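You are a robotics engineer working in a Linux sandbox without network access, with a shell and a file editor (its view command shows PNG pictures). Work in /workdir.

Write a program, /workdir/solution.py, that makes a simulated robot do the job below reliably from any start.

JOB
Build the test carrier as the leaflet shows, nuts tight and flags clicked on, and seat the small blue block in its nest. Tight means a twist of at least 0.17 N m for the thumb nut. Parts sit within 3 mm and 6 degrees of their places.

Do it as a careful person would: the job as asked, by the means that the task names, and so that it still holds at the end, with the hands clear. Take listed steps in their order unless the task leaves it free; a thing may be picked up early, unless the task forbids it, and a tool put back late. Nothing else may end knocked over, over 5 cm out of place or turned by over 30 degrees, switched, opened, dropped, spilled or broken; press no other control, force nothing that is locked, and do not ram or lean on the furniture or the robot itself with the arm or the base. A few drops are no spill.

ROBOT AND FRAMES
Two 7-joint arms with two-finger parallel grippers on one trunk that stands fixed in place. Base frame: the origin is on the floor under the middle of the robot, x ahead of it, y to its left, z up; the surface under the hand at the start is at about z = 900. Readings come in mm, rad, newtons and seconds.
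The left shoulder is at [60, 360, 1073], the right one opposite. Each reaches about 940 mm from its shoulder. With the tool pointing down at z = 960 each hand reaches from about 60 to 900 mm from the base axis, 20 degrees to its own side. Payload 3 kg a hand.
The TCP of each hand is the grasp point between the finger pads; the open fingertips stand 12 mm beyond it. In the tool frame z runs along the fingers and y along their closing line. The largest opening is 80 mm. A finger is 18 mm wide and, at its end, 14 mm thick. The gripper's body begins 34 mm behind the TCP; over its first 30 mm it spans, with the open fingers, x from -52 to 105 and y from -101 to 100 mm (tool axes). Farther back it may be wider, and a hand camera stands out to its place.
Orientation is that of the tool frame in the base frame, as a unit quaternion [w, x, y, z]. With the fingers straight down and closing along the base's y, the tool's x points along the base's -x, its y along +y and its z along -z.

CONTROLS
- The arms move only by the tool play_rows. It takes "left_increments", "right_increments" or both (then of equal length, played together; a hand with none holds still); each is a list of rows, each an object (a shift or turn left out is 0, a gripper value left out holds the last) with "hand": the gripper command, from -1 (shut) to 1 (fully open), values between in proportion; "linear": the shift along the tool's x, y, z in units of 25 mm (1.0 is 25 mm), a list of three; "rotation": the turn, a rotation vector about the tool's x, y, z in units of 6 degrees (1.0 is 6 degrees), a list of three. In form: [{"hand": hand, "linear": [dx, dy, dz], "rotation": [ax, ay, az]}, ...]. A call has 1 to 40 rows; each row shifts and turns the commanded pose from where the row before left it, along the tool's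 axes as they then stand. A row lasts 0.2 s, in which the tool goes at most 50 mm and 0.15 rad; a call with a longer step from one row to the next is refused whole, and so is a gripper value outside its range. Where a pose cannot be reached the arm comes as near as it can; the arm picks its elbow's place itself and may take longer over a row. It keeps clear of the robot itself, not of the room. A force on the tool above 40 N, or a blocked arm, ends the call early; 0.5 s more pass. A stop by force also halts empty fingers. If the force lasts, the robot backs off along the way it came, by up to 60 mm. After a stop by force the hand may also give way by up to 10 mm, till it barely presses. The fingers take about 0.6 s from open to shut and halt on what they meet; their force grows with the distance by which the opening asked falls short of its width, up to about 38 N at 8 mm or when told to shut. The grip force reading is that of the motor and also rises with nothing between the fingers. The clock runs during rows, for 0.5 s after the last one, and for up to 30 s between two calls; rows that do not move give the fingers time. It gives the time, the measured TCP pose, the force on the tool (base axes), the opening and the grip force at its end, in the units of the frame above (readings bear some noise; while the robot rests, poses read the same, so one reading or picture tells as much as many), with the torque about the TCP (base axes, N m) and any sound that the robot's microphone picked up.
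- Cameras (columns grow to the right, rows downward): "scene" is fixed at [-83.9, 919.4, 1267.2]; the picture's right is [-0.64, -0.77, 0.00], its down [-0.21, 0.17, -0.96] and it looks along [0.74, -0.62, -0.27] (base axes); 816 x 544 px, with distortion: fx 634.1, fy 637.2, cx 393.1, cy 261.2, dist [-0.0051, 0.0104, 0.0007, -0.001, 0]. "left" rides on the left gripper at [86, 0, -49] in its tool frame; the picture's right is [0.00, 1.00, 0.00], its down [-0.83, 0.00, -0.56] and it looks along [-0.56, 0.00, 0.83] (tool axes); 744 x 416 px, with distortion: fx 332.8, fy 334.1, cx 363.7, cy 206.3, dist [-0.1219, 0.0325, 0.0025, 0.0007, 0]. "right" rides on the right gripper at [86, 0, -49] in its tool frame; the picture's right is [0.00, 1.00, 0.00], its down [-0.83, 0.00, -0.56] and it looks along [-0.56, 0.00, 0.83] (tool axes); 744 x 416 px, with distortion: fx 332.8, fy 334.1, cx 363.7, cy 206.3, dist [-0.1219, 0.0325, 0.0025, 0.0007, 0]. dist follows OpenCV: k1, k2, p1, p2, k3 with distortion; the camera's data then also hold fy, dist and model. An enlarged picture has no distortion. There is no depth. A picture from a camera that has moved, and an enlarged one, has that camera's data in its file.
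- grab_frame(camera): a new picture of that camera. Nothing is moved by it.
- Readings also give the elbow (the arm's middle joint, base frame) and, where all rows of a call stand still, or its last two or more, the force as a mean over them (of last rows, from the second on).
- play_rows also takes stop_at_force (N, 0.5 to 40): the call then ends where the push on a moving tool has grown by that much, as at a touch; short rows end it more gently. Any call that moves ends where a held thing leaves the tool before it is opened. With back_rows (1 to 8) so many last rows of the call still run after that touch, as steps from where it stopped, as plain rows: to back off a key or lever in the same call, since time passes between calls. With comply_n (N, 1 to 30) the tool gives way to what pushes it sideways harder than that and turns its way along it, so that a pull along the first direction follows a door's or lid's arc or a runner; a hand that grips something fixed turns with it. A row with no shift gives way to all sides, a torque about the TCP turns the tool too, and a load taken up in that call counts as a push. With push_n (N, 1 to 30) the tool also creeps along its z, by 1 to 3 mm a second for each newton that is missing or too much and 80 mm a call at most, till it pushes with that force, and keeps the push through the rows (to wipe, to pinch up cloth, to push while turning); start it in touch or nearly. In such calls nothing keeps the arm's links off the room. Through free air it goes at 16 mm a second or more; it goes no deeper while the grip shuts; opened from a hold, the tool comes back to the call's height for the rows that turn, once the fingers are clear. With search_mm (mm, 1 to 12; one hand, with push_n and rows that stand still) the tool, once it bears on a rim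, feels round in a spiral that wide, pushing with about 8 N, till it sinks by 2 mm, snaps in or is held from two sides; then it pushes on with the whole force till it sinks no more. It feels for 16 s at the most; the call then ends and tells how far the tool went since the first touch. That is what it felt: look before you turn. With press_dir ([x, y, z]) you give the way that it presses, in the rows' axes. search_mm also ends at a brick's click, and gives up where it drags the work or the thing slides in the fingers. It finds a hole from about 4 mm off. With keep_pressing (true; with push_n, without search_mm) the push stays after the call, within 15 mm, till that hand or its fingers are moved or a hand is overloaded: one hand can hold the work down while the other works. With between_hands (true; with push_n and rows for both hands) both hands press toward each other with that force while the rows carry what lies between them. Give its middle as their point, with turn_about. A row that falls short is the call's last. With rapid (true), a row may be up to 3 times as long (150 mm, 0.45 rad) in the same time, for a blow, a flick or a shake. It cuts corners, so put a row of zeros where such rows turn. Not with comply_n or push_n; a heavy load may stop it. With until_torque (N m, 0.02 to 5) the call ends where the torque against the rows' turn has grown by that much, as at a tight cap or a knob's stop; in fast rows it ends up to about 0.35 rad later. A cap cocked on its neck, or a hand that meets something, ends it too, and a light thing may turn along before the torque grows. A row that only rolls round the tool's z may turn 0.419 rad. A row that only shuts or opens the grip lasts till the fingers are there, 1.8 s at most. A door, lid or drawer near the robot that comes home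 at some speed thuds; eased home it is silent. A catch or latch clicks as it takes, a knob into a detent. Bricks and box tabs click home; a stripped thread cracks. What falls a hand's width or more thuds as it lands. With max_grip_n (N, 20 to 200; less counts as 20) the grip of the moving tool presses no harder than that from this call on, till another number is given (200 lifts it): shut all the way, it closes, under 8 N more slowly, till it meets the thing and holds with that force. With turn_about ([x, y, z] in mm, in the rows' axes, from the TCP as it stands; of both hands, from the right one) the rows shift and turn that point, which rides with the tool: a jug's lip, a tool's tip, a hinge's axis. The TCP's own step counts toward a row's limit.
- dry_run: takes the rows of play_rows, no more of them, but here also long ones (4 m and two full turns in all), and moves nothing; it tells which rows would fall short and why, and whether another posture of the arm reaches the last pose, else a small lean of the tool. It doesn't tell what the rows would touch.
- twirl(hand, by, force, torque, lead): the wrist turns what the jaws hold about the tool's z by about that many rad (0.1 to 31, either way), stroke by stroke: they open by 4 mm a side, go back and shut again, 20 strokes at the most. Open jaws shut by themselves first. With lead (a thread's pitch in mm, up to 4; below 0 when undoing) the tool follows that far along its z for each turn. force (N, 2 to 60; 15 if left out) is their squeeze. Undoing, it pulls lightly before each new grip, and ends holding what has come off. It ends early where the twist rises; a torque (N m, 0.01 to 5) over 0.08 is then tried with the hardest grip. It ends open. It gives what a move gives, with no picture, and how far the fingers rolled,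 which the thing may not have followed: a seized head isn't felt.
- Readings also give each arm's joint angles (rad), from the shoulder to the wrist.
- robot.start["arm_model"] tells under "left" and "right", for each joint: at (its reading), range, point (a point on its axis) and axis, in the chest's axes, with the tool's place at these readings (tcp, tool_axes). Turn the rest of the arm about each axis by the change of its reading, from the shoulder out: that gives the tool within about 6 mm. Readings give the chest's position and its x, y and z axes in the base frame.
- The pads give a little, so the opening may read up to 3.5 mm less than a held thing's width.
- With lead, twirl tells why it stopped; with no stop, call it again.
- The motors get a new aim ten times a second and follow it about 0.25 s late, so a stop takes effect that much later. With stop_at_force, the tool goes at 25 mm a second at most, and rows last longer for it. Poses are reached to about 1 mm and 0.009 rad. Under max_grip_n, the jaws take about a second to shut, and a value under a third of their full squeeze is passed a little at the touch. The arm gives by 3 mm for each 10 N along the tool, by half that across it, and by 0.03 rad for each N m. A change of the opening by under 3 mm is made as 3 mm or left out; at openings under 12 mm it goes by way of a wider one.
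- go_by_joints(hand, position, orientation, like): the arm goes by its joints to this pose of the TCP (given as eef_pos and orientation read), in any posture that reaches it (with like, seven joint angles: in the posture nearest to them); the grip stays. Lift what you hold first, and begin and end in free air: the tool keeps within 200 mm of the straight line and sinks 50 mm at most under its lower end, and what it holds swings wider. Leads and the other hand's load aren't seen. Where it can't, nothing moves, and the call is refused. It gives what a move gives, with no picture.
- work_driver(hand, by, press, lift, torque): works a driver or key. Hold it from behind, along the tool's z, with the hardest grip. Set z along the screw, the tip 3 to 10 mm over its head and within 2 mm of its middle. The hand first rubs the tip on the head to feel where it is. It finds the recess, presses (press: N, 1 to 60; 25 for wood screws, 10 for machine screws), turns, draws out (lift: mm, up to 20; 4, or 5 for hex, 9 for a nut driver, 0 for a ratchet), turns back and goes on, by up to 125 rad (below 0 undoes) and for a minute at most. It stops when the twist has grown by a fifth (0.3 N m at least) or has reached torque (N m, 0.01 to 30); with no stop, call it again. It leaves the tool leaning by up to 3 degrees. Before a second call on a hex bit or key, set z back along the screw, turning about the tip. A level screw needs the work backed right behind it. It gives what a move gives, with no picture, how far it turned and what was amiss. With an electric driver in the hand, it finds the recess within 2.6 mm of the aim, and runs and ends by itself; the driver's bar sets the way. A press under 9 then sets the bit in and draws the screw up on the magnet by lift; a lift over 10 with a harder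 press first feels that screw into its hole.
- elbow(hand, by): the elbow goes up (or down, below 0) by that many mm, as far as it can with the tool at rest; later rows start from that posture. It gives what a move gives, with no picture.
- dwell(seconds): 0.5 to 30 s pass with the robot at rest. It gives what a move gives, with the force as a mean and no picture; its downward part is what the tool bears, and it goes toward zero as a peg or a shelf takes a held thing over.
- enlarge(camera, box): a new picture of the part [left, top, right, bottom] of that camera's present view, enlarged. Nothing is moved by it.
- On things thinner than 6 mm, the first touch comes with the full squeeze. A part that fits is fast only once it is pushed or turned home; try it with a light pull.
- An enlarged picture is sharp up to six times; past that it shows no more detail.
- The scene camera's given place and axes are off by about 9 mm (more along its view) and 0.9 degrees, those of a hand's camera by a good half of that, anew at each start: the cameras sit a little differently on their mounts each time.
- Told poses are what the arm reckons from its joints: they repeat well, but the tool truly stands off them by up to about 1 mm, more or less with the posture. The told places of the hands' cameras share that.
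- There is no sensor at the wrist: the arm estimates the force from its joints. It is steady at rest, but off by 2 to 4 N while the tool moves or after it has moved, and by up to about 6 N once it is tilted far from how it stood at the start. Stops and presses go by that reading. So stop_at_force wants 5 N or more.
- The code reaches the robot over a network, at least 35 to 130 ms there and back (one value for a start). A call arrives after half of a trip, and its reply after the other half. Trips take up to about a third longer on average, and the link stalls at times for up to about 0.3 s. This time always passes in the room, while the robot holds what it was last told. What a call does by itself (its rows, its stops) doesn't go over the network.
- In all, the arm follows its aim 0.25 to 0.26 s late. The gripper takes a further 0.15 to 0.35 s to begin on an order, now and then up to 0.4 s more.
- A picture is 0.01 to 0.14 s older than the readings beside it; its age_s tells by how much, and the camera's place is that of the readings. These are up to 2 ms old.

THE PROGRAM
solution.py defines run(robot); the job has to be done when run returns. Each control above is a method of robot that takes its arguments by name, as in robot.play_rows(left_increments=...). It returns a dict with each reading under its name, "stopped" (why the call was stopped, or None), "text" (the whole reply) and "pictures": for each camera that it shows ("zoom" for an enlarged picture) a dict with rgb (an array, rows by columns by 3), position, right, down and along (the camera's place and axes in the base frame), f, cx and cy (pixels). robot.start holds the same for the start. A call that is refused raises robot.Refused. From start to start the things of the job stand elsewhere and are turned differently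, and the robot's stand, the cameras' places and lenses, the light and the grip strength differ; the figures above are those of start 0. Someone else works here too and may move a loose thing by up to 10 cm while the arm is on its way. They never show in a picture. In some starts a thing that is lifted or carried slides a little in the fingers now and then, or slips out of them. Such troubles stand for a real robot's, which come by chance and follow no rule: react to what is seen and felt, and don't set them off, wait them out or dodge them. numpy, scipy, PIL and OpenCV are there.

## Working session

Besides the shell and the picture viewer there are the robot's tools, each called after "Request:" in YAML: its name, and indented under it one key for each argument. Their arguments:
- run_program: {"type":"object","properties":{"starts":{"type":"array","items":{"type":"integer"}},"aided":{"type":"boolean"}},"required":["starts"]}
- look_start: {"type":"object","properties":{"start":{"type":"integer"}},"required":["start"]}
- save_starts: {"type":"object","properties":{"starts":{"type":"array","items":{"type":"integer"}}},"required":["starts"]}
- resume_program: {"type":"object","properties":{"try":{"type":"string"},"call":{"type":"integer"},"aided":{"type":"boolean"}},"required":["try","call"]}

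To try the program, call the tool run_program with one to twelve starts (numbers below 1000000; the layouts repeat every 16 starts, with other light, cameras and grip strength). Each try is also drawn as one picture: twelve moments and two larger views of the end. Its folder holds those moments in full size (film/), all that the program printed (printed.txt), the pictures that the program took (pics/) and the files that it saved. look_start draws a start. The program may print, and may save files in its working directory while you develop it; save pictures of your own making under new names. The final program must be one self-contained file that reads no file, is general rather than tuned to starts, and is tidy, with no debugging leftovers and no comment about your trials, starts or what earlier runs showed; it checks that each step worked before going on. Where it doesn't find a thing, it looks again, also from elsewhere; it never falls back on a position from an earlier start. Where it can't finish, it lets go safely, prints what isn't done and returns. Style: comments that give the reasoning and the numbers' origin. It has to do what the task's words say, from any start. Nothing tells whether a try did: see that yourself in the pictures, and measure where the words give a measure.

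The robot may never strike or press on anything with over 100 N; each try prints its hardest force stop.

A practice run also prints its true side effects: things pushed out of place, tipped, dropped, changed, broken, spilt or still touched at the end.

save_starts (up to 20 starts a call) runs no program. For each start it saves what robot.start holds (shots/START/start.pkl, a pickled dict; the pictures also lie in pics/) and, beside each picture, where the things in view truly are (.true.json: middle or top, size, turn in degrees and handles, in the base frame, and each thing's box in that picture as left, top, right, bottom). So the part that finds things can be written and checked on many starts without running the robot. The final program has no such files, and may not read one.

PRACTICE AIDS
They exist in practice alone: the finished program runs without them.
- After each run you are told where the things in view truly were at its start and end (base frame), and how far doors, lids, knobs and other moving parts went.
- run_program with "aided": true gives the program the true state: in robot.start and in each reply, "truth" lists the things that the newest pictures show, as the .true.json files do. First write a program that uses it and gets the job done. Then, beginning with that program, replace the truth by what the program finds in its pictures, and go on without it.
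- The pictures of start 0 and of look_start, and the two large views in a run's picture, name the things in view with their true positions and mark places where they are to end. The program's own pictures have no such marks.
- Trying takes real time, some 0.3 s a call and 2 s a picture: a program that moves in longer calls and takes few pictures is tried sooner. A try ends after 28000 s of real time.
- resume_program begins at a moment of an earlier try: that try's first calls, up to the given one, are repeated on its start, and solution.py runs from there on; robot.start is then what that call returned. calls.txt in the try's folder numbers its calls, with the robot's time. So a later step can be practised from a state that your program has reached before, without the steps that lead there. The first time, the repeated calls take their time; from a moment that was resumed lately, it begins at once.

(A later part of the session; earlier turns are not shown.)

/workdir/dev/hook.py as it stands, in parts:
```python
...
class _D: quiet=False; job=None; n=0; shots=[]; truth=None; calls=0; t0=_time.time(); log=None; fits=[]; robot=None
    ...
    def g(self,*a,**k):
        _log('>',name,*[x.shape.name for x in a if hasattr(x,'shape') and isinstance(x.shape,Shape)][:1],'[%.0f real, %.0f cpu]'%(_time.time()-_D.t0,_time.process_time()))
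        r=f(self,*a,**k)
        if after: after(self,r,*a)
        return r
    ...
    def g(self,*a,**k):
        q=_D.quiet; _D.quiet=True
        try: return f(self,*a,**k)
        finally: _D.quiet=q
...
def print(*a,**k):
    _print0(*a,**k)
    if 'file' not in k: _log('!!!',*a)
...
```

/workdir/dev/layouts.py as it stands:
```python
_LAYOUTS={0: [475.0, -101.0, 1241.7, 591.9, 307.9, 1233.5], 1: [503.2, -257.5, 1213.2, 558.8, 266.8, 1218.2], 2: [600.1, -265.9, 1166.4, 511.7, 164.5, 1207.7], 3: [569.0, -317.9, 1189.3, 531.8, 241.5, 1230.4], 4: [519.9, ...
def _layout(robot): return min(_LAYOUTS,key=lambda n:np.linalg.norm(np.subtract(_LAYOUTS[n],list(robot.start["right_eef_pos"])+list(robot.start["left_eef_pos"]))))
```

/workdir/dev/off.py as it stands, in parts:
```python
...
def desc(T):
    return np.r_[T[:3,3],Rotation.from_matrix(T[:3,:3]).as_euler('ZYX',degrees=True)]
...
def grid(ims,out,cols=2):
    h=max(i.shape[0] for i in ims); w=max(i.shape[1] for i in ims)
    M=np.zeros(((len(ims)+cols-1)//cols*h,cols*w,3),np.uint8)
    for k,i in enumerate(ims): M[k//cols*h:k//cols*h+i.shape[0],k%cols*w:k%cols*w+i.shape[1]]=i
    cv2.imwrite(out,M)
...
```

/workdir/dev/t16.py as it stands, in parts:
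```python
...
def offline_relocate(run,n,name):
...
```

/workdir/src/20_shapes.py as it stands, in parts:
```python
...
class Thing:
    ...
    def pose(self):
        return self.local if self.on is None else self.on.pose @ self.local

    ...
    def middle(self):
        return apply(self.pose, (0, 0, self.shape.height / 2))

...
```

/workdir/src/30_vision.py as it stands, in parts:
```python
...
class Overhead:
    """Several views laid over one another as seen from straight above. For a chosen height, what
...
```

```bash
cd /workdir; cat src/70_job*
```

```text
# ------------------------------------------------------------------------------------- the job

TRIES = 12                            # for each step; setting a fallen part upright uses up a few
THREAD_PITCH, THREAD_TURNS = 1.0, 6   # from the start of the thread till the nut is on its washer
TORQUES = 0.25, 0.25, 0.22, 0.2       # N m: more than the 0.17 asked for, and less if the pads slip
LEDGE = 53.5                          # parts catch at this height on a stud, where its thread ends
FLAG_PUSHES = 22, 30                  # N: push fits go home under 24 N at the most


def seats_on(jig, puck):
    """The leaflet's steps. Each part's height follows from those of the parts under it."""
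    def on_studs(shape, xs, z, slides):
        return [Seat(shape, jig, shift(x, 0, z), STUD_TOP - z, slides) for x in xs]

    studs = (STUD, -STUD)
    return (on_studs(BRACKET, [0], DECK, (7, 10, 14, 18, 24))
            + on_studs(SPACER, studs, DECK + 5, (1, 5, 10, 15, 20))
            + on_studs(PUCK, [0], DECK + 21, (0.5, 4))
            + on_studs(WASHER, studs, DECK + 29, (9, 11, 13))
            + on_studs(NUT, studs, DECK + 32 + THREAD_PITCH * THREAD_TURNS, (-1,))
            + [Seat(FLAG, puck, shift(0, y, 9.5), 10.5, (1.5,)) for y in studs]
            + [Seat(BLOCK, puck, shift(z=8), 16, (0.5, 3))])


class Job(Bench):
    """The handling of the parts."""

    def __init__(self, robot):
        super().__init__(robot)
        self.fastened = set()

    # Going in and out

    def descend(self, arm, way, part):
        """Goes down through these poses, ready to stop at a touch."""
        if arm.move(*way, speed=25, stop_at=10)['stopped']:
            raise Trouble(f'the hand met something on its way to the {part.shape.name}')

    def withdraw(self, arm, way):
        """Lifts the hand through those poses of a way that lie above it. A part that sticks is let go."""
        def rest_of_way():
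            return [pose for pose in way[:-1] if pose[2, 3] > arm.pose[2, 3] + 1] + way[-1:]

        if part := self.load(arm):
            with contextlib.suppress(Slip):
                if not arm.move(*rest_of_way(), speed=25, stop_at=15)['stopped']:
                    return
            self.lose(part)
        if arm.is_squeezing:
            arm.grip(arm.opening + RELEASE_PLAY)
        arm.move(*rest_of_way(), speed=80)

    def rise(self, arm, top):
        """Lifts the hand straight up to the height of the pose top."""
        self.withdraw(arm, [raised(arm.aim, top[2, 3] - arm.aim[2, 3])])

    def release(self, part, pose, base=None):
        arm = part.on
        if not self.load(arm):
            raise Slip(f'the {part.shape.name} has slipped out')
        arm.grip(GRIPS[part.shape].width + RELEASE_PLAY)
        part.put(pose, base)

    # Taking a part

    def choose_grasp(self, part, seat, failed):
        """Plans a grasp. If another loose part leaves too little room, that one is set aside first."""
        grasp, _ = plan_grasp(self.arms, part, seat, self.things, failed)
        if seat and (not grasp or grasp.room < 0):
            for other in self.others(part):
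                if other.shape in GRIPS and other.on is None and apart(other.pose, part.pose) < 130:
                    freed, _ = plan_grasp(self.arms, part, seat, self.others(other), failed)
                    if freed and freed.room > 2:
                        self.pick(other, None, failed)
                        self.set_aside(other)
                        return self.choose_grasp(part, seat, failed)
        if not grasp:
            raise Trouble(f'there is no room to grasp the {part.shape.name}')
        return grasp

    def correct(self, grasp):
        """The grasp for where its part and the neighbours are seen now."""
        arm, part = grasp.arm, grasp.part
        if part in self.recheck([arm.look()], part.pose):
            self.lose(part)
            raise Trouble(f'the {part.shape.name} is not where it was')
        clouds = clouds_for(part, self.things)
        exact = Grasp(arm, part, grasp.yaw, grasp.bends).weigh(*clouds)
        if exact.room < min(grasp.room, AMPLE) - 2:
            exact = exact.improved(clouds, 150, np.random.default_rng(0))
        if exact.room <= SCANT:
            raise Trouble(f'there is less room at the {part.shape.name} than it seemed')
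        return exact

    def close_on(self, grasp):
        """Shuts the fingers on the part. Gives the poses in the tool frame at which it may sit then."""
        arm, part, grip = grasp.arm, grasp.part, GRIPS[grasp.part.shape]
        if grasp.needs_tips:   # the counter's height is felt better than it is known
            arm.move(raised(arm.aim, -5), speed=4, stop_at=5)
            arm.move(raised(arm.aim, 0.5))
        held = inverse(arm.pose) @ part.pose
        arm.grip(0)
        # The pads give by up to 3.5 mm; a part that has not turned square yet reads wider.
        if not -3.5 < arm.opening - grip.width < 2 + 0.5 * np.abs(grasp.bends[[1, 3]]).sum():
            closed = arm.opening
            arm.grip(grasp.opening)
            self.lose(part)
            raise Trouble(f'the fingers closed to {closed:.1f} mm on the {part.shape.name}')
        # Closing draws the part to the middle between the fingers, and may turn it square to them.
        line = apply(held @ turn('z', grasp.yaw), (grasp.bends[0], 0, grip.height))
        holds = [shift(y=-line[1]) @ held]
        for skew, lean in ((0.5, 0.5), (0, 0), (0, 1)):
            square = Grasp(arm, part, grasp.yaw, grasp.bends * (1, skew, 1, lean, 1, 1, 1))
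            holds.append(inverse(square.tool) @ part.pose)
        part.local, part.on = holds.pop(), arm
        return holds

    def pick(self, part, seat, failed):
        """Takes a loose part, lifts it and measures how it sits in the fingers."""
        grasp = self.choose_grasp(part, seat, failed)
        arm = grasp.arm
        self.travel(arm, grasp.way[-1], grasp.opening)
        grasp = self.correct(grasp)
        arm.move(grasp.way[-1], opening=grasp.opening)
        failed.append(grasp)   # till it has proved good
        try:
            self.descend(arm, grasp.way[-2:0:-1], part)
            before = part.pose
            if settle(part, [arm.look()], self.things, 2.5) < PRESENT or apart(before, part.pose) > 3:
                self.lose(part)
                raise Trouble(f'the {part.shape.name} has moved')
            grasp = Grasp(arm, part, grasp.yaw, grasp.bends)
            arm.glide(grasp.way[1])
            self.descend(arm, grasp.way[:1], part)
            holds = self.close_on(grasp)
            failed.pop()
        finally:
            self.withdraw(arm, grasp.way)
        if part.on is not arm:
            raise Trouble(f'the {part.shape.name} has not come along')
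        self.check_hold(arm.look(), part, holds)

    def set_aside(self, part, seat=None):
        """Sets the part in the hand down on bare counter, as upright as the hand can."""
        arm = part.on
        tool, short = plan_staging(self.arms, part, seat, self.others(part), self.bare_spots)
        top = raised(tool, CARRY - COUNTER)
        self.travel(arm, top)
        try:
            if not arm.move(raised(tool, 6), speed=25, stop_at=8)['stopped']:
                arm.move(raised(tool, -3.5), speed=6, stop_at=5)
            pose = tool @ part.local
            self.release(part, raised(pose, COUNTER - apply(pose, part.shape.points)[:, 2].min()))
            if short:   # it tips onto its foot or onto its side
                self.lose(part)
        finally:
            self.rise(arm, top)

    # Putting a part on

    def ease_past(self, part, goal):
        """Rocks a part down from the present height by 5 mm, to the pose goal. It sways about its
        place with three unlike periods, so that its holes often cross the studs' middles, and
        bears on what holds it up with 5 N at most. Says whether it has followed."""
        arm, rows = part.on, 22
        height, phase = arm.aim[2, 3] - (goal @ inverse(part.local))[2, 3], 0
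        for lower in (height / 2, 0):
            for size in (2, 2, 2.6, 2.6):
                poses = []
                for k in range(1, rows + 1):
                    x, y, yaw = size * min(1, k / 2, (rows - k) / 2) * np.sin((phase + k) * np.array([1.1, 0.83, 0.61]))
                    sway = shift(x, y, np.interp(k, (0, 14), (height, lower))) @ turn('z', 0.6 * yaw)
                    poses.append(goal @ sway @ inverse(part.local))
                arm.follow(poses)
                height, phase = lower, phase + rows
                if arm.pose[2, 3] - arm.aim[2, 3] < 1:
                    break
            else:
                return False
        return True

    def thread_on(self, part, seat, home):
        """Lowers a part past the places where it can catch; says whether it got past them all."""
        arm, has_two_holes = part.on, part.shape in (BRACKET, PUCK)

        def tool(height):
            return raised(home, height) @ inverse(part.local)

        arm.move(tool(CARRY - home[2, 3]), tool(seat.mouth + 5), speed=50)
        arm.glide(tool(seat.mouth + 2.5))
        ledge = self.jig.pose[2, 3] + LEDGE - home[2, 3]
        for catch in (seat.mouth, ledge) if part.shape in (BRACKET, SPACER, PUCK) else (seat.mouth,):
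            # Other parts mostly slip over the chamfer of their stud, pin or nest by themselves.
            is_easy = catch == seat.mouth and not has_two_holes
            if not is_easy or arm.move(tool(catch - 4), speed=8, stop_at=6)['stopped']:
                if arm.move(tool(catch + 1), speed=20, stop_at=12)['stopped']:
                    return False
                if not self.ease_past(part, raised(home, catch - 4)):
                    return False
            if part.shape.period:   # with one end caught, a wide part swings in the fingers and is hardly felt
                arm.move(tool(catch - 6), speed=10)
                before = part.points()
                self.check_hold(arm.look(), part)
                if np.max(part.points()[:, 2] - before[:, 2]) > 3.5:
                    return False
        return True

    def place(self, part, seat):
        """Takes the part in the hand to its seat, lowers it by feel and lets go. If it cannot go
        there the way it is held, it is set down to be grasped anew."""
        arm, cloud = part.on, Cloud(self.others(part), seat.pose)
        placing, cost = plan_placing(arm, part.local, seat, cloud)
        if cost > 1.5 * RELAY or abs(tilt_of(part.local)) > 60:
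            return self.set_aside(part, seat)
        yaw, slide = placing
        top = raised(seat.pose @ turn('z', yaw), CARRY - seat.pose[2, 3]) @ inverse(part.local)
        self.travel(arm, top)
        view = arm.look()
        self.check_jig(view)
        self.check_hold(view, part)
        home = seat.pose @ turn('z', yaw)
        tool = raised(home, slide) @ inverse(part.local)
        if arm.room([tool], GRIPS[part.shape].width + RELEASE_PLAY, Cloud(self.others(part), home)) < SCANT - 2:
            raise Trouble(f'the {part.shape.name} has slid so far that the hand has no room')
        try:
            if not self.thread_on(part, seat, home):
                raise Trouble(f'the {part.shape.name} does not go on')
            arm.move(raised(arm.aim, home[2, 3] + slide - part.pose[2, 3]), speed=15, stop_at=10)
            self.release(part, home, seat.base)
        finally:
            self.rise(arm, top)

    def is_seated(self, part, views):
        """Whether these views show a part in its seat and all the way down."""
        home = part.local
        match = fit([(view, part) for view in views], {part: (0.6, 0.6, 3, 1, 1, 1)}, (3, 2, 1), self.things)
        high, part.local = (part.local - home)[2, 3], home
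        return match >= GOOD_MATCH and high < 2

    def inspect(self, part, seat):
        """Checks a part that has been put on: in a picture from where the hand is, and if that
        leaves a doubt, from several sides."""
        views = [self.arms[0].look()]
        if self.find_jig(views, part) and self.is_seated(part, views):
            return
        views = self.look_round(part.pose)
        is_jig_there = self.find_jig(views, part)
        if not (is_jig_there and self.is_seated(part, views)):
            self.lose(part)
            if not is_jig_there:
                self.lose(self.jig)
            self.find_lost(seat)
            if part.on is None:
                raise Trouble(f'the {part.shape.name} is not in its place')

    # Making parts fast

    def free_rolls(self, part, height, opening):
        """The arm that can turn farthest with its TCP so high over a part's underside, pointing
        straight down, and the highest and lowest roll that it has room for."""
        cloud, choices = Cloud(self.others(part), part.pose), []
        for arm in self.arms:
            rolls = np.linspace(arm.most_roll - 6, 6 - arm.most_roll, 31)
            rooms = [arm.room([self.over(arm, part, height, roll)], opening, cloud) for roll in rolls]
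            for is_free, group in itertools.groupby(zip(rolls, rooms), key=lambda entry: entry[1] > 0):
                span = [roll for roll, _ in group]
                if is_free:   # changing arms takes time
                    choices.append((span[0] - span[-1] + 30 * (arm is self.arms[0]), arm, span[0], span[-1]))
        if not choices:
            raise Trouble(f'there is no room over the {part.shape.name}')
        return max(choices, key=lambda choice: choice[0])[1:]

    @staticmethod
    def over(arm, part, height, roll):
        return arm.pose_of(np.r_[raised(part.pose, height)[:3, 3], roll, 0, 0])

    def tighten(self, nut, seat):
        """Runs a nut down its thread in long light strokes and has the wrist tighten it."""
        grip = GRIPS[NUT]
        height, opening = NUT.height + 1, grip.width + 8   # the fingertips end over the nest's rim
        arm, first, last = self.free_rolls(nut, height + self.turns_made(nut, seat) - THREAD_TURNS, opening)
        top = self.over(arm, nut, height + CARRY - nut.pose[2, 3], first)
        self.travel(arm, top, opening)
        self.check_jig(arm.look())
        try:
            self.descend(arm, [self.over(arm, nut, height, first)], nut)
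            # The last quarter turn is left to the wrist, which feels the nut come home.
            while (stroke := min(first - last, (THREAD_TURNS - 0.25 - self.turns_made(nut, seat)) * 360)) > 50:
                arm.glide(self.over(arm, nut, height, first))
                arm.grip(grip.width - 4.5)   # about 20 N
                arm.roll(stroke, THREAD_PITCH)
                nut.local = raised(nut.local, -THREAD_PITCH * stroke / 360)
                arm.grip(opening)
                arm.roll(-stroke)
            arm.move(self.over(arm, nut, height, min(first, (first + last) / 2 + 60)))
            for torque in TORQUES:
                reply = arm.call('twirl', hand=arm.side, by=12, force=15, torque=torque, lead=THREAD_PITCH)
                if 'rose to the torque' in (reply['stopped'] or ''):
                    break
            else:
                raise Trouble('the nut has not come tight')
            nut.local = raised(nut.local, (self.turns_made(nut, seat) - THREAD_TURNS) * THREAD_PITCH)
        finally:
            self.rise(arm, top)

    @staticmethod
    def turns_made(nut, seat):
        return (seat.pose - nut.pose)[2, 3] / THREAD_PITCH

    def click_on(self, flag):
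        """Presses on a flag with the shut fingertips till it is heard to snap."""
        height = FLAG.height + 12   # the fingertips stand 12 mm beyond the TCP
        arm, first, last = self.free_rolls(flag, height, 2)
        pressing = self.over(arm, flag, height, np.clip(arm.numbers(arm.pose)[3], last, first))
        self.travel(arm, raised(pressing, 45), 2)
        self.check_jig(arm.look())
        pressing[:3, 3] = raised(flag.pose, height)[:3, 3]
        arm.has_heard_snap = False
        try:
            self.descend(arm, [raised(pressing, 6)], flag)
            for push in FLAG_PUSHES:
                if not arm.has_heard_snap:   # the arm gives by less than 0.8 mm for each newton
                    arm.glide(raised(pressing, 4))
                    arm.move(raised(pressing, -0.8 * push), speed=4, stop_at=push)
        finally:
            self.rise(arm, raised(pressing, 45))
        if not arm.has_heard_snap:
            flag.put(flag.pose)
            raise Trouble('the flag has not clicked')

    # The steps

    def find_lost(self, seat):
        """Finds what is lost. A part may well have fallen into its seat, or have caught on the way."""
        if self.jig in self.lost:
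            self.relocate_jig()
        while self.lost:
            part = self.lost[0]
            is_due = part.shape is seat.shape
            self.relocate(part, (seat.pose[2, 3], COUNTER + LEDGE) if is_due else ())
            if is_due:
                seat.claim(part)

    def mount(self, seat):
        """Does one of the leaflet's steps, or checks it again, and makes good what goes wrong."""
        failed, setbacks = [], 0
        for _ in range(TRIES):
            try:
                load = self.load(self.arms[0])
                self.find_lost(seat)
                part = self.part_for(seat)
                if load and (load is not part or setbacks > 1):
                    self.set_aside(load)
                    continue
                if part.on is None:
                    self.pick(part, seat, failed)
                if part.on in self.arms:
                    self.place(part, seat)
                if part.on is seat.base:
                    self.inspect(part, seat)
                    if part.shape in (NUT, FLAG) and part not in self.fastened:
                        self.tighten(part, seat) if part.shape is NUT else self.click_on(part)
                        self.fastened.add(part)
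                        self.inspect(part, seat)
                    return
            except Gone:
                raise
            except Trouble as trouble:
                print(f'Setback: {trouble}.')
                setbacks = setbacks + 1 if self.load(self.arms[0]) else 0
        raise Trouble(f'the {seat.shape.name} could not be put in its place')

    def part_for(self, seat):
        """The part that is in this seat or on its way there, else the nearest loose one."""
        parts = [part for part in self.all(seat.shape) if part.on is not seat.base or apart(part.pose, seat.pose) < 5]
        return min(parts, key=lambda part: (part.on is None, apart(part.pose, seat.pose)))

    def stand_clear(self):
        """Sets down what is in the hand and takes it away from the work."""
        arm = self.arms[0]
        if part := self.load(arm):
            self.set_aside(part)
        self.go(arm, arm.waiting)


def run(robot):
    job, steps = Job(robot), None
    try:
        job.survey()
        puck, = job.all(PUCK)
        seats = seats_on(job.jig, puck)
        steps = list(seats)
        while steps:
            job.mount(steps[0])
            steps.pop(0)
        # A last look at all that shows from above.
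        job.look_at(raised(puck.pose, 25), (CARRY + 90, OVER_ALL), list(job.arms))
        steps = [seat for seat in seats if seat.shape in (NUT, FLAG, BLOCK)]
        while steps:
            job.mount(steps[0])
            steps.pop(0)
        print('The carrier is built, its nuts are tight, its flags clicked on, and the block is in its nest.')
    except Trouble as trouble:
        undone = 'all steps' if steps is None else ', '.join(seat.shape.name for seat in steps)
        print(f'Stopped: {trouble}. Not done: {undone}.')
    try:
        job.stand_clear()
    except Trouble as trouble:
        print(f'The hand is not clear of the work: {trouble}.')
```

```bash
cd /workdir; cat dev/hook.py dev/drop.py dev/mix.sh dev/off.py dev/t16.py
```

```text
# ======================================================================= DEV HOOK (not in the final program)
import time as _time, pickle as _pickle, os as _os, traceback as _tb
np.set_printoptions(precision=2, suppress=True, linewidth=200)
class _D: quiet=False; job=None; n=0; shots=[]; truth=None; calls=0; t0=_time.time(); log=None; fits=[]; robot=None
def _log(*a):
    if _D.log is None: _D.log=open('log.txt','w')
    print(*a,file=_D.log,flush=True)
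def _desc(T): return np.r_[T[:3,3],Rotation.from_matrix(T[:3,:3]).as_euler('ZYX',degrees=True)].round(1)
def _delta(T): return np.r_[T[:3,3],np.degrees(Rotation.from_matrix(T[:3,:3]).as_rotvec())].round(2)
_call0=Arm.call
def _call(self,control,**k):
    t=_time.time(); _D.calls+=1; h=self.side
    try: r=_call0(self,control,**k)
    except Trouble as e:
        _log('  #%d %s %s RAISED %s'%(_D.calls,h[0],control,e),self.numbers(self.pose).round(1),'w',self.opening,self.readings.get('stopped')); raise
    if control=='enlarge': _D.reply=r; return r
    rows=k.get(h+'_increments',[]); hand=[x['hand'] for x in rows if 'hand' in x]
    extra=[l for l in r['text'].split('\n') if not l.startswith(('clock','left_','right_','chest','left joints','right joints','stops so far','truth')) and l.strip()]
    _log('  #%d t%.0f %s %s n%d%s%s'%(_D.calls,r['clock'],h[0],control[:5],len(rows),' hand%.0f'%((hand[0]+1)*40) if hand else '',' stop%g'%k['stop_at_force'] if 'stop_at_force' in k else ''),self.numbers(self.pose).round(1),'F',r[h+'_ft_force'],'w',r[h+'_width'],'(%.0fs)'%(_time.time()-t),' | '.join(extra)[:300])
    return r
Arm.call=_call
_NAMES={'jig':'belt jig','bracket':'belt bracket','puck':'carrier puck','spacer':'spacer','washer':'washer','block':'small block','thumb nut':'thumb nut','flag':'sensor flag'}
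_look0=Arm.look
def _look(self):
    v=_look0(self); r=_D.reply; p=r['pictures']['zoom']
    v.rgb=p['rgb']; v.n=_D.n; _D.n+=1; v.truth=r.get('truth')
    state=[(t.shape.name,t.pose.copy(),t.on is self) for t in _D.job.things]
    _pickle.dump(dict(pic={k:p[k] for k in('rgb','f','cx','cy')},tool=self.pose,mount=self.camera.local.copy(),opening=self.opening,side=self.side,truth=v.truth,things=state),open('view%03d.pkl'%v.n,'wb'))
    _log('  #%d look %d'%(_D.calls,v.n),self.side,*[l for l in r['text'].split('\n') if 'heard' in l])
    return v
Arm.look=_look
def _err(view,thing):
    c=[t for t in (view.truth or []) if t['name']==_NAMES.get(thing.shape.name)]
    if not c: return ''
    mid=apply(thing.pose,(0,0,thing.shape.height/2)); t=min(c,key=lambda t:np.linalg.norm(t['centre']-mid))
    return 'ERR %s yaw %.1f truetilt %s'%((mid-t['centre']).round(1),wrap(heading(thing.pose[:,0])-t['yaw'],thing.shape.period or 1e-6),t.get('tilt'))
def _draw(view,things,others):
    im=cv2.resize((255*(view.rgb[...,::-1]/255.)**0.7).astype(np.uint8),None,fx=2,fy=2,interpolation=cv2.INTER_CUBIC)
    for t in things:
        P=view.visible_edges(t,others)[0] if t.shape.name!='fingers' else apply(t.pose,t.shape.edges[:,:3])
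        if len(P):
            for u in view.project(P)[0]: cv2.circle(im,(int((u[0]+.5)*32-8),int((u[1]+.5)*32-8)),14,(0,255,0),-1,cv2.LINE_AA,4)
    cv2.imwrite('o%03d.jpg'%view.n,im)
_fit0=fit
def fit(sightings,freedom,reaches,others=()):
    m=_fit0(sightings,freedom,reaches,others)
    if not _D.quiet and 0<len(sightings)<=3 and hasattr(sightings[0][0],'n'):
        v=sightings[0][0]
        _log('     fit v%d %.2f'%(v.n,m),*['%s %s %s;'%(t.shape.name,_desc(t.pose),_err(v,t)) for t in dict.fromkeys(t for _,t in sightings) if t.shape.name!='fingers'])
        v.drawn=getattr(v,'drawn',set())|{t for _,t in sightings}; _draw(v,v.drawn,others)
    return m
def _wrap(owner,name,after=None):
    f=getattr(owner,name)
    def g(self,*a,**k):
        _log('>',name,*[x.shape.name for x in a if hasattr(x,'shape') and isinstance(x.shape,Shape)][:1],'[%.0f real, %.0f cpu]'%(_time.time()-_D.t0,_time.process_time()))
        r=f(self,*a,**k)
        if after: after(self,r,*a)
        return r
    setattr(owner,name,g)
def _after_survey(job,r):
    for t in job.things: _log('    thing',t.shape.name,_desc(t.pose)[:4])
def _after_cal(job,r,views): _log('    cal %.2f'%r,_desc(job.jig.pose)[:4],*[(a.side,_delta(inverse(nominal_mount())@a.camera.local)) for a in job.arms])
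def _after_grasp(job,g,*a): _log('    grasp',g.arm.side,'yaw',g.yaw,'bends',g.bends.round(1),'room %.1f cost %.1f'%(g.room,g.cost))
def _after_reloc(job,r,part,*a): _log('    found',part.shape.name,_desc(part.pose),'truth',[(t['centre'],t['yaw'],t.get('tilt')) for t in (_D.reply.get('truth') or []) if t['name']==_NAMES.get(part.shape.name)])
_fh0=Job.find_hold
def _fh(self,view,part,guesses=()):
    exp=part.local; _D.quiet=True; m=_fh0(self,view,part,guesses); _D.quiet=False; L=shift(z=GRIPS[part.shape].depth)
    _log('    hold v%d %.2f'%(view.n,m),'moved',_delta(inverse(L)@part.local@inverse(exp)@L),_desc(part.pose),_err(view,part)); view.drawn=getattr(view,'drawn',set())|{part}; _draw(view,view.drawn,self.things)
    return m
Job.find_hold=_fh
def _quiet(owner,name):
    f=getattr(owner,name)
    def g(self,*a,**k):
        q=_D.quiet; _D.quiet=True
        try: return f(self,*a,**k)
        finally: _D.quiet=q
    setattr(owner,name,g)
_quiet(Overhead,'find')
_re0=Job.recheck
def _re(self,views,place):
    q=_D.quiet; _D.quiet=True; before={t:t.pose for t in self.things}; r=_re0(self,views,place); _D.quiet=q
    near=[t for t in self.things if t.on is None and apart(t.pose,place)<130+t.shape.radius]
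    _log('    recheck v%d'%views[0].n,*['%s %s;'%(t.shape.name,'MISSING' if t in r else '%.1f'%apart(t.pose,before[t])) for t in near],*[_err(views[0],t) for t in near if apart(t.pose,place)<6]); _draw(views[0],near,self.things)
    return r
Job.recheck=_re
for _n,_a in dict(survey=_after_survey,calibrate=_after_cal,search=None,relocate=_after_reloc,relocate_jig=None,click_on=None,choose_grasp=_after_grasp,pick=None,place=None,set_aside=None,inspect=None,tighten=None,ease_past=None).items(): _wrap(Job,_n,_a)
_init0=Job.__init__
def _init(self,robot): _init0(self,robot); _D.job=self
Job.__init__=_init
_print0=print
def print(*a,**k):
    _print0(*a,**k)
    if 'file' not in k: _log('!!!',*a)
_run0=run
def run(robot):
    try: _run0(robot)
    except Exception: print(_tb.format_exc())
    _log('END [%.0f real, %.0f cpu]'%(_time.time()-_D.t0,_time.process_time()))
# ---- drop practice (dev only)
class _Done(Exception): pass
_wd0=Job.withdraw
_D.drop=0
def _wd(self,arm,way):
    part=self.load(arm)
    if part and _D.drop and len(way)>1:
        _D.drop-=1; rng=_D.rng; h=rng.uniform(35,85); tilt=rng.choice([0,0,20,40])*rng.choice([-1,1])
        top=way[-1]; p=raised(top,way[0][2,3]+h-top[2,3])
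        arm.move(*[w for w in way[1:-1] if w[2,3]<p[2,3]],p,speed=60)
        q=p@shift(*rng.uniform(-10,10,2),0)@turn('y',tilt)@turn('x',rng.uniform(-6,6))
        if arm.room([q],80,Cloud(self.others(part),q))>3: arm.move(q,speed=60)
        else: tilt=0
        _log('!!! DROP',part.shape.name,'h %.0f tilt %d'%(h,tilt),_desc(part.pose))
        self.lose(part); arm.grip(GRIPS[part.shape].width+8); arm.move(p,top); return
    return _wd0(self,arm,way)
Job.withdraw=_wd
def _place_stub(self,part,seat):
    placing,cost=plan_placing(part.on,part.local,seat,Cloud(self.others(part),seat.pose))
    if cost>1.5*RELAY or abs(tilt_of(part.local))>60: return self.set_aside(part,seat)
    _log('!!! RECOVERED',part.shape.name,'tilt %.0f'%tilt_of(part.local)); self.set_aside(part); raise _Done()
def _run_drop(robot,n):
    _D.rng=np.random.default_rng(n+_SEED); job=Job(robot); job.survey(); puck,=job.all(PUCK); Job.place=_place_stub
    seats=list({s.shape:s for s in seats_on(job.jig,puck)}.values()); _D.rng.shuffle(order:=list(range(len(seats))))
    global TRIES; TRIES=7
    for k in order:
        _D.drop=1
        if _time.time()-_D.t0>_LIMIT: break
        try: job.mount(seats[k])
        except _Done: pass
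        except Trouble as e:
            print('GAVE UP',e)
            for t in list(job.lost): job.lost.remove(t); job.seen.remove(t)
            try: job.stand_clear()
            except Trouble as e: print('stand clear:',e); break
        except Exception: print(_tb.format_exc()); break
    job.stand_clear()
_run1=run
def run(robot):
    n=_layout(robot); _log('layout',n,_os.getcwd())
    if n not in _DROPS: return _run1(robot)
    try: _run_drop(robot,n)
    except Exception: print(_tb.format_exc())
    _log('END [%.0f real, %.0f cpu]'%(_time.time()-_D.t0,_time.process_time()))
#!/bin/sh
# mix.sh "layouts for drop practice" seed
cd /workdir; (cat src/*.py dev/hook.py dev/layouts.py; echo "_DROPS=[$1]; _SEED=$2; _LIMIT=1700"; cat dev/drop.py) > solution.py; python -m py_compile solution.py
import sys,glob,pickle,json,time,os
import numpy as np, cv2
np.set_printoptions(precision=2,suppress=True,linewidth=200)
for f in sorted(glob.glob('/workdir/src/*.py')): exec(compile(open(f).read(),f,'exec'))
def qpose(p,q):
    T=shift(*p); T[:3,:3]=Rotation.from_quat([*q[1:],q[0]]).as_matrix(); return T
def pinhole(p):
    if 'dist' not in p: return p
    K=np.array([[p['f'],0,p['cx']],[0,p['fy'],p['cy']],[0,0,1]]); N=K.copy(); N[1,1]=p['f']
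    return dict(rgb=cv2.undistort(p['rgb'],K,np.array(p['dist']),None,N),f=p['f'],cx=p['cx'],cy=p['cy'])
def mkview(s,cams):
    h=s['hand']; r=s['read']; p=pinhole(s['pic'])
    v=View(p,qpose(r[h+'_eef_pos'],r[h+'_orientation']),cams[h],r[h+'_width']); v.rgb=p['rgb']; v.tag=s['tag']; v.hand=h
    return v
def cams(): return {h:Thing(None,nominal_mount()) for h in ('left','right')}
def load(path,c=None):
    c=c or cams(); return [mkview(s,c) for s in pickle.load(open(path,'rb'))],c
def survey(n): return load(glob.glob(f'/workdir/runs/01[12]_start{n}/shots.pkl')[0])
def cal0():
    x=np.load('/workdir/dev/cal0_tool.npy'); a=np.arctan2(.5615,.8275)
    A0=np.array([[0,1,0],[-np.cos(a),0,-np.sin(a)],[-np.sin(a),0,np.cos(a)]])
    T=shift(*(np.array([85.6,0,-48.5])+x[4:7])); T[:3,:3]=(Rotation.from_rotvec(x[7:10]).as_matrix()@A0).T; return T
SH={'belt jig':'JIG','belt bracket':'BRACKET','carrier puck':'PUCK','spacer':'SPACER','washer':'WASHER','small block':'BLOCK','thumb nut':'NUT','sensor flag':'FLAG'}
def truth(n):
    T={}
    for c in ('scene','left','right'):
        for t in json.load(open(f'/workdir/shots/{n%16}/pics/000_{c}.true.json'))['things']: T[(t['name'],tuple(t['centre']))]=t
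    out=[]
    for t in T.values():
        if t['name'] in SH:
            s=globals()[SH[t['name']]]; out.append(Thing(s,shift(*t['centre'][:2],COUNTER+(REST if s in(BRACKET,WASHER) else 0))@turn('z',t['yaw'])))
    return out
def draw(v,things,others=(),z=1,gamma=0.7,crop=None):
    im=(255*(v.rgb[...,::-1]/255.)**gamma).astype(np.uint8)
    im=cv2.resize(im,None,fx=z,fy=z,interpolation=cv2.INTER_CUBIC)
    for t in things:
        P=v.visible_edges(t,others)[0] if t is not v.fingers else apply(t.pose,t.shape.edges[:,:3])
        if len(P):
            for u in v.project(P)[0]: cv2.circle(im,(int((u[0]+.5)*z*16-8),int((u[1]+.5)*z*16-8)),16,(0,255,0),-1,cv2.LINE_AA,4)
    return im
def desc(T):
    return np.r_[T[:3,3],Rotation.from_matrix(T[:3,:3]).as_euler('ZYX',degrees=True)]
def delta(T): return np.r_[T[:3,3],np.degrees(Rotation.from_matrix(T[:3,:3]).as_rotvec())]
def grid(ims,out,cols=2):
    h=max(i.shape[0] for i in ims); w=max(i.shape[1] for i in ims)
    M=np.zeros(((len(ims)+cols-1)//cols*h,cols*w,3),np.uint8)
    for k,i in enumerate(ims): M[k//cols*h:k//cols*h+i.shape[0],k%cols*w:k%cols*w+i.shape[1]]=i
    cv2.imwrite(out,M)
NAMES={s.name:s for s in (JIG,REST_BAR,RAIL,BRACKET,SPACER,PUCK,WASHER,NUT,FLAG,BLOCK,CUP,MEASURE,LEAFLET)}
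def runview(run,n):
    d=pickle.load(open(f'/workdir/runs/{run}/view{n:03d}.pkl','rb'))
    v=View(d['pic'],d['tool'],Thing(None,d['mount']),d['opening']); v.rgb=d['pic']['rgb']; v.truth=d['truth']; v.side=d['side']
    v.things=[Thing(NAMES[a],b) for a,b,c in d['things']]; v.held=[t for t,(a,b,c) in zip(v.things,d['things']) if c]
    return v
def rect(v,F,u,w,k=1.5):
    a,b=np.meshgrid(np.arange(u[0],u[1],1/k),np.arange(w[1],w[0],-1/k))
    uv=v.project(apply(F,np.c_[a.ravel(),b.ravel(),0*a.ravel()]))[0].astype(np.float32).reshape(*a.shape,2)
    return cv2.remap(v.rgb[...,::-1].copy(),uv[...,0],uv[...,1],cv2.INTER_CUBIC)
class FakeRobot:
    def __init__(s,n): s.start=pickle.load(open(f'/workdir/shots/{n%16}/start.pkl','rb'))
def runjob(run,n):
    """A Job with the things as they were known at view n of a run (stack linked to the jig)."""
    v=runview(run,n); job=Job(FakeRobot(int(run.split('start')[1]))); job.seen=v.things; job.jig,=job.all(JIG)
    for t in job.seen:
        if t is not job.jig and t not in v.held and apart(t.pose,job.jig.pose)<45 and t.pose[2,3]>920: t.put(t.pose,job.jig)
    if job.arms[0].side!=v.side: job.arms.reverse()
    a=job.arms[0]; a.camera=v.camera; r=a.readings; r[a.side+'_eef_pos']=v.tool[:3,3]; q=Rotation.from_matrix(v.tool[:3,:3]).as_quat(); r[a.side+'_orientation']=[q[3],*q[:3]]; a.aim=a.pose
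    for t in v.held: t.put(t.pose,a)
    return job,v
def top(things,out,x=(330,830),y=(-330,430),k=1.6,extra=()):
    im=np.full((int((x[1]-x[0])*k),int((y[1]-y[0])*k),3),255,np.uint8)
    for t in list(things)+list(extra):
        P=t.points(); P=P[np.argsort(P[:,2])]
        for p in P:
            c=cv2.applyColorMap(np.uint8([[np.clip((p[2]-900)*2.5,0,255)]]),cv2.COLORMAP_JET)[0,0]
            cv2.circle(im,(int((y[1]-p[1])*k),int((x[1]-p[0])*k)),1,[int(q) for q in c],-1)
    if out: cv2.imwrite(out,im)
    return im
def crop(v,things,centre,r_mm=45,size=440,others=None):
    c,d=v.project(np.array([centre],float)); c=c[0]; r=r_mm*v.lens[0,0]/d[0]; z=size/(2*r); x0,y0=c[0]-r,c[1]-r
    im=cv2.warpAffine((255*(v.rgb[...,::-1]/255.)**0.7).astype(np.uint8),np.float32([[z,0,-x0*z],[0,z,-y0*z]]),(size,size),flags=cv2.INTER_CUBIC)
    for t,col in zip(things,((0,255,0),(0,0,255),(255,0,255),(255,255,0))*5):
        P=v.visible_edges(t,others or [])[0]
        if len(P):
            for u in v.project(P)[0]: cv2.circle(im,(int((u[0]-x0)*z),int((u[1]-y0)*z)),1,col,-1)
    return im
# offline relocate on all recorded searches: t16.py 'runs glob' [only first-view numbers]
exec(open('/workdir/dev/off.py').read())
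import re
NM={'bracket':'belt bracket','puck':'carrier puck','spacer':'spacer','washer':'washer','block':'small block','thumb nut':'thumb nut','flag':'sensor flag'}
def offline_relocate(run,n,name):
    job,v=runjob(run,n); vs=[runview(run,k) for k in range(n,n+3)]
    for w in vs: w.camera=v.camera if w.side==v.side else w.camera
    e=v.pose; near=e[:3,3]+e[:3,2]*(900-e[2,3])/e[2,2]
    part=Thing(NAMES[name],shift(*near)); job.seen.append(part); job.lost.append(part); calls=[]
    def lr(place,h):
        calls.append(place); return vs if len(calls)<=1 else []
    job.look_round=lr; before={t:t.pose for t in job.things}; t0=time.time(); got=[]
    f0=Overhead.find
    def f(self,shape,count,known,**k):
        r=f0(self,shape,count,known,**k); got.extend(r); return r
    Overhead.find=lambda self,shape,count,known,stances=None,**k:(f if k.get('may_lean') else f0)(self,shape,count,known,stances=stances,**k)
    try: job.relocate(part,(953,) if name=='block' else ())
    except Trouble as e: pass
    Overhead.find=f0
    tr=[t for w in vs for t in (w.truth or []) if t['name']==NM[name] and not any(np.linalg.norm(u.middle()-t['centre'])<5 for u in before if u.shape is part.shape)]
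    s='NOTHING'
    if got:
        part.put(got[0].pose); s='at %s tilt %.0f'%(part.middle().round(),np.degrees(np.arccos(np.clip(part.pose[2,2],-1,1))))
        if tr: s+=' err %s'%(part.middle()-tr[0]['centre']).round(1)
    print(run,n,name,s,'| true',tr and (tr[0]['centre'],tr[0]['tilt'],round(np.hypot(*(tr[0]['centre']-near)[:2]))),'%.0fs'%(time.time()-t0),[(t.shape.name,desc(t.pose)[:4].round()) for t in before if apart(t.pose,before[t])>4],flush=True)
    return [crop(w,[part],part.middle(),50,others=job.things) for w in vs]
if __name__=='__main__':
    ims=[]
    for f in sorted(glob.glob('runs/%s/log.txt'%sys.argv[1])):
        L=open(f).read().split('\n'); last=None; k=0
        for i,l in enumerate(L):
            if m:=re.match(r'> relocate ([a-z ]+) \[',l):
                ns=[int(q[1]) for x in L[i:i+14] if (q:=re.search(r'look (\d+)',x))][:3]
                k=k+1 if m[1]==last else 0; last=m[1]
                if len(ns)==3 and (str(ns[0]) in sys.argv[2:] if sys.argv[2:] else k<1): ims+=offline_relocate(f.split('/')[1],ns[0],m[1])
    if sys.argv[2:]: grid(ims,'/tmp/g.png',3)
```

```bash
cd /workdir; export OMP_NUM_THREADS=1 OPENBLAS_NUM_THREADS=1; ls runs; cat dev/t13.py; time python dev/t16.py '022_start34' 12 84 2>&1 | tail; grep -n "DROP\|relocate\|found" runs/022_start34/log.txt | head -40
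```

```text
002_start0
003_start0
004_start0
005_start0
006_start0
007_start0
008_start0
010_start0
010_start13
010_start15
010_start8
011_start1
011_start2
011_start3
011_start4
012_start0
012_start10
012_start11
012_start12
012_start13
012_start14
012_start15
012_start5
012_start6
012_start7
012_start8
012_start9
013_start11
013_start13
013_start2
013_start9
014_start13
015_start13
016_start13
017_start13
018_start11
018_start13
018_start2
018_start9
019_start11
019_start13
019_start14
019_start2
019_start3
019_start9
020_start3
021_start32
021_start33
021_start34
021_start36
021_start37
021_start38
021_start39
021_start40
021_start42
021_start44
021_start46
021_start47
022_start33
022_start34
022_start36
022_start37
022_start38
022_start39
022_start56
022_start57
022_start59
022_start61
022_start62
022_start63
exec(open('/workdir/dev/t6.py').read().split("if __name__=='__main__':\n  st")[0])
class R:
    def __init__(s,n): s.start=pickle.load(open(f'shots/{n}/start.pkl','rb'))
for n in map(int,sys.argv[1:]):
    b=Bench(R(n)); V,c=load(glob.glob(f'/workdir/runs/01[12]_start{n}/shots.pkl')[0],{a.side:a.camera for a in b.arms}); t0=time.time()
    def ov(arm):
        vs=[v for v in V[:8] if v.hand==arm.side]; find_fingers(vs); return vs
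    b.overview=ov; b.go=lambda *a:None; b.look_at=lambda *a:None
    for a in b.arms: a.move=lambda *a,**k:None
    try: b.survey()
    except Trouble as e: print(n,e)
    T=world(n); s=''
    for t in b.things:
        u=min([u for u in T if u.shape is t.shape],key=lambda u:apart(u.pose,t.pose)); d=apart(u.pose,t.pose)
        s+=' %s %.1f'%(t.shape.name.split()[-1][:3],d)+(str(desc(t.pose)[:2].round()) if d>6 else '')
    print(n,'%.0fs'%(time.time()-t0),len(b.things),len(T),s,flush=True)
022_start34 12 washer at [ 568. -130.  922.] tilt 60 err [  93.6 -268.7   20.5] | true ([474.0, 139.0, 901.0], 180, 76) 6s []
022_start34 84 bracket NOTHING | true ([517.0, 214.0, 915.0], 0, 3) 9s []
71:!!! DROP washer h 71 tilt 40 [417.8  86.8 985.5  84.2 -39.7   6.9]
75:> relocate washer [106 real, 18 cpu]
93:    found washer [474.  138.6 900.    0.   -0.   -0. ] truth [([413.0, 126.0, 914.0], -91.0, 0), ([474.0, 139.0, 901.0], -33.0, 180)]
135:!!! DROP block h 57 tilt -20 [ 770.9 -136.3  960.5   -0.3   -3.8   20.1]
139:> relocate block [248 real, 46 cpu]
150:    found block [ 796.6 -119.7  900.    43.7   -0.     0. ] truth [([796.0, -121.0, 922.0], -46.0, 0)]
163:> relocate block [275 real, 47 cpu]
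174:    found block [ 795.  -121.5  899.2   43.7    3.     0.4] truth [([796.0, -121.0, 922.0], -46.0, 0)]
213:!!! DROP flag h 84 tilt 0 [ 533.7 -254.8  984.8    0.1   -1.7    1.7]
217:> relocate flag [366 real, 51 cpu]
228:    found flag [ 534.8 -254.9  900.    -0.    -0.     0. ] truth [([445.0, -56.0, 913.0], -154.0, 0), ([534.0, -256.0, 913.0], 106.0, 0)]
267:!!! DROP puck h 72 tilt -40 [ 533.6 -124.6  988.7   73.6  -39.5   -5.9]
271:> relocate puck [480 real, 70 cpu]
282:    found puck [ 530.9 -118.9  902.7   70.8   -0.8    0.6] truth [([531.0, -120.0, 912.0], -109.0, 0)]
295:> relocate puck [510 real, 73 cpu]
306:    found puck [ 530.9 -119.4  902.5   71.    -0.8   -0.1] truth [([531.0, -120.0, 912.0], -109.0, 0)]
347:!!! DROP thumb nut h 79 tilt 40 [ 645.8 -214.4  985.7   -5.1   24.2  -33.4]
351:> relocate thumb nut [605 real, 80 cpu]
370:    found thumb nut [ 700.9 -120.9  912.3 -161.5   90.     0. ] truth [([686.0, -126.0, 911.0], -33.0, 72), ([470.0, -241.0, 913.0], 55.0, 0)]
378:> relocate thumb nut [648 real, 86 cpu]
389:    found thumb nut [ 701.5 -121.6  912.3 -167.2   90.     0. ] truth [([686.0, -126.0, 911.0], -33.0, 72), ([470.0, -241.0, 913.0], 55.0, 0)]
402:> relocate thumb nut [677 real, 89 cpu]
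413:    found thumb nut [ 701.5 -121.3  912.3 -163.3   90.     0. ] truth [([686.0, -126.0, 911.0], -33.0, 72), ([470.0, -241.0, 913.0], 55.0, 0)]
421:> relocate thumb nut [698 real, 92 cpu]
432:    found thumb nut [ 701.5 -121.5  912.3 -165.8   90.     0. ] truth [([686.0, -126.0, 911.0], -33.0, 72), ([470.0, -241.0, 913.0], 55.0, 0)]
494:!!! DROP bracket h 39 tilt -20 [ 515.1  214.   937.9 -178.3  -19.8   -3.6]
498:> relocate bracket [865 real, 121 cpu]
509:    found bracket [517.1 214.1 913.    1.5   0.2  -4.8] truth [([517.0, 214.0, 915.0], 2.0, 0)]
549:!!! DROP spacer h 45 tilt 0 [641.7  96.7 942.8  -1.7  -1.3  -3.7]
553:> relocate spacer [955 real, 126 cpu]
564:    found spacer [638.4 106.8 900.   -0.   -0.   -0. ] truth [([692.0, -91.0, 908.0], -170.0, 0), ([638.0, 105.0, 908.0], 161.0, 0)]
real	0m15.715s
user	0m15.772s
sys	0m0.236s
```

```bash
cd /workdir; export OMP_NUM_THREADS=1 OPENBLAS_NUM_THREADS=1; cat > /tmp/dbg1.py <<'E'
import sys; sys.argv=sys.argv[:1]+sys.argv[1:]
src=open('/workdir/dev/t16.py').read().split("if __name__=='__main__'")[0]; exec(src)
_lean=lean
def lean(thing,views,others,m):
    p0=thing.middle().round(); t0=np.degrees(np.arccos(np.clip(thing.pose[2,2],-1,1))); r=_lean(thing,views,others,m)
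    print('   cand',p0,'tilt %.0f'%t0,'match %.2f -> %.2f'%(m,r),thing.middle().round(),'tilt %.0f'%np.degrees(np.arccos(np.clip(thing.pose[2,2],-1,1)))); return r
_cand=Overhead.candidates
def cand(self,shape,stance,yaws=None):
    for k,(p,s) in enumerate(_cand(self,shape,stance,yaws)):
        if k<V and shape.name==NAME: print('     c',desc(p).round(),'%.2f'%s)
        yield p,s
Overhead.candidates=cand
V=int(sys.argv[4]); NAME=sys.argv[3]
grid(offline_relocate(sys.argv[1],int(sys.argv[2]),sys.argv[3]),'/tmp/g.png',3)
E
python /tmp/dbg1.py 022_start34 12 washer 0; python /tmp/dbg1.py 022_start56 20 washer 0;python /tmp/dbg1.py 022_start57 12 washer 0; python /tmp/dbg1.py 022_start34 84 bracket 3
```

```text
   cand [ 568. -130.  922.] tilt 60 match 1.00 -> 1.00 [ 568. -130.  922.] tilt 60
   cand [474. 139. 902.] tilt 0 match 0.88 -> 0.88 [474. 139. 902.] tilt 0
   cand [530. 189. 922.] tilt 60 match 0.58 -> 0.58 [530. 189. 922.] tilt 60
   cand [539. -17. 933.] tilt 60 match 0.58 -> 0.58 [539. -17. 933.] tilt 60
   cand [507. -11. 933.] tilt 60 match 0.52 -> 0.52 [507. -11. 933.] tilt 60
   cand [539. 187. 922.] tilt 60 match 0.50 -> 0.66 [541. 186. 924.] tilt 64
022_start34 12 washer at [ 568. -130.  922.] tilt 60 err [  93.6 -268.7   20.5] | true ([474.0, 139.0, 901.0], 180, 76) 6s []
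   cand [690.  49. 922.] tilt 60 match 1.00 -> 1.00 [690.  49. 922.] tilt 60
   cand [672. 330. 922.] tilt 60 match 0.80 -> 0.80 [672. 330. 922.] tilt 60
   cand [649. 348. 912.] tilt 60 match 0.73 -> 0.86 [646. 345. 918.] tilt 65
   cand [646. 348. 909.] tilt 60 match 0.71 -> 0.71 [646. 348. 909.] tilt 60
   cand [642. 346. 922.] tilt 60 match 0.69 -> 0.69 [642. 346. 922.] tilt 60
   cand [704. 320. 912.] tilt 60 match 0.69 -> 0.69 [704. 320. 912.] tilt 60
022_start56 20 washer at [646. 345. 918.] tilt 65 err [1866.2   19.4  909. ] | true ([-1220.0, 326.0, 9.0], 90, 1736) 5s []
   cand [ 474. -106.  922.] tilt 60 match 0.76 -> 0.76 [ 474. -106.  922.] tilt 60
   cand [459. -60. 909.] tilt 60 match 0.75 -> 0.75 [459. -60. 909.] tilt 60
   cand [457. -86. 922.] tilt 60 match 0.75 -> 0.75 [457. -86. 922.] tilt 60
   cand [536. 155. 922.] tilt 60 match 0.55 -> 0.65 [536. 156. 922.] tilt 61
   cand [449. -17. 933.] tilt 60 match 0.50 -> 0.50 [449. -17. 933.] tilt 60
   cand [547. 156. 909.] tilt 60 match 0.54 -> 0.67 [545. 158. 908.] tilt 78
022_start57 12 washer at [ 474. -106.  922.] tilt 60 err [  91.6 -168.4   13.5] | true ([382.0, 62.0, 908.0], 59, 6) 5s []
     c [567.   8. 900.  79.   0.   0.] 0.42
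     c [575.  50. 900.  79.   0.   0.] 0.42
     c [515. 212. 900.   4.   0.   0.] 0.40
     c [519. 214. 903.   0.   0.   0.] 0.46
     c [567.  12. 903.  79.   0.   0.] 0.45
     c [577.  56. 903.  79.   0.   0.] 0.42
     c [579.  70. 971.  79.   0.   0.] 0.40
     c [523.  44. 971. 169.   0.   0.] 0.32
     c [583.  92. 971.  79.   0.   0.] 0.32
     c [517. 214. 913.   0.   0.   0.] 0.69
     c [569.  20. 913.  79.   0.   0.] 0.46
     c [577.  60. 913.  79.   0.   0.] 0.45
     c [519. 214. 924.   0.   0.   0.] 0.49
     c [577.  64. 924.  82.   0.   0.] 0.43
     c [569.  28. 924.  79.   0.   0.] 0.43
   cand [568.  27. 926.] tilt 0 match 0.57 -> 0.57 [568.  27. 926.] tilt 0
   cand [575.  64. 926.] tilt 0 match 0.55 -> 0.55 [575.  64. 926.] tilt 0
   cand [474. 335. 916.] tilt 0 match 0.68 -> 0.68 [474. 335. 916.] tilt 0
   cand [321. 345. 902.] tilt 0 match 0.53 -> 0.76 [322. 345. 903.] tilt 8
   cand [545. 114. 926.] tilt 0 match 0.54 -> 0.66 [545. 116. 929.] tilt 6
   cand [515. 213. 902.] tilt 0 match 0.47 -> 0.47 [515. 213. 902.] tilt 0
022_start34 84 bracket NOTHING | true ([517.0, 214.0, 915.0], 0, 3) 9s []
```

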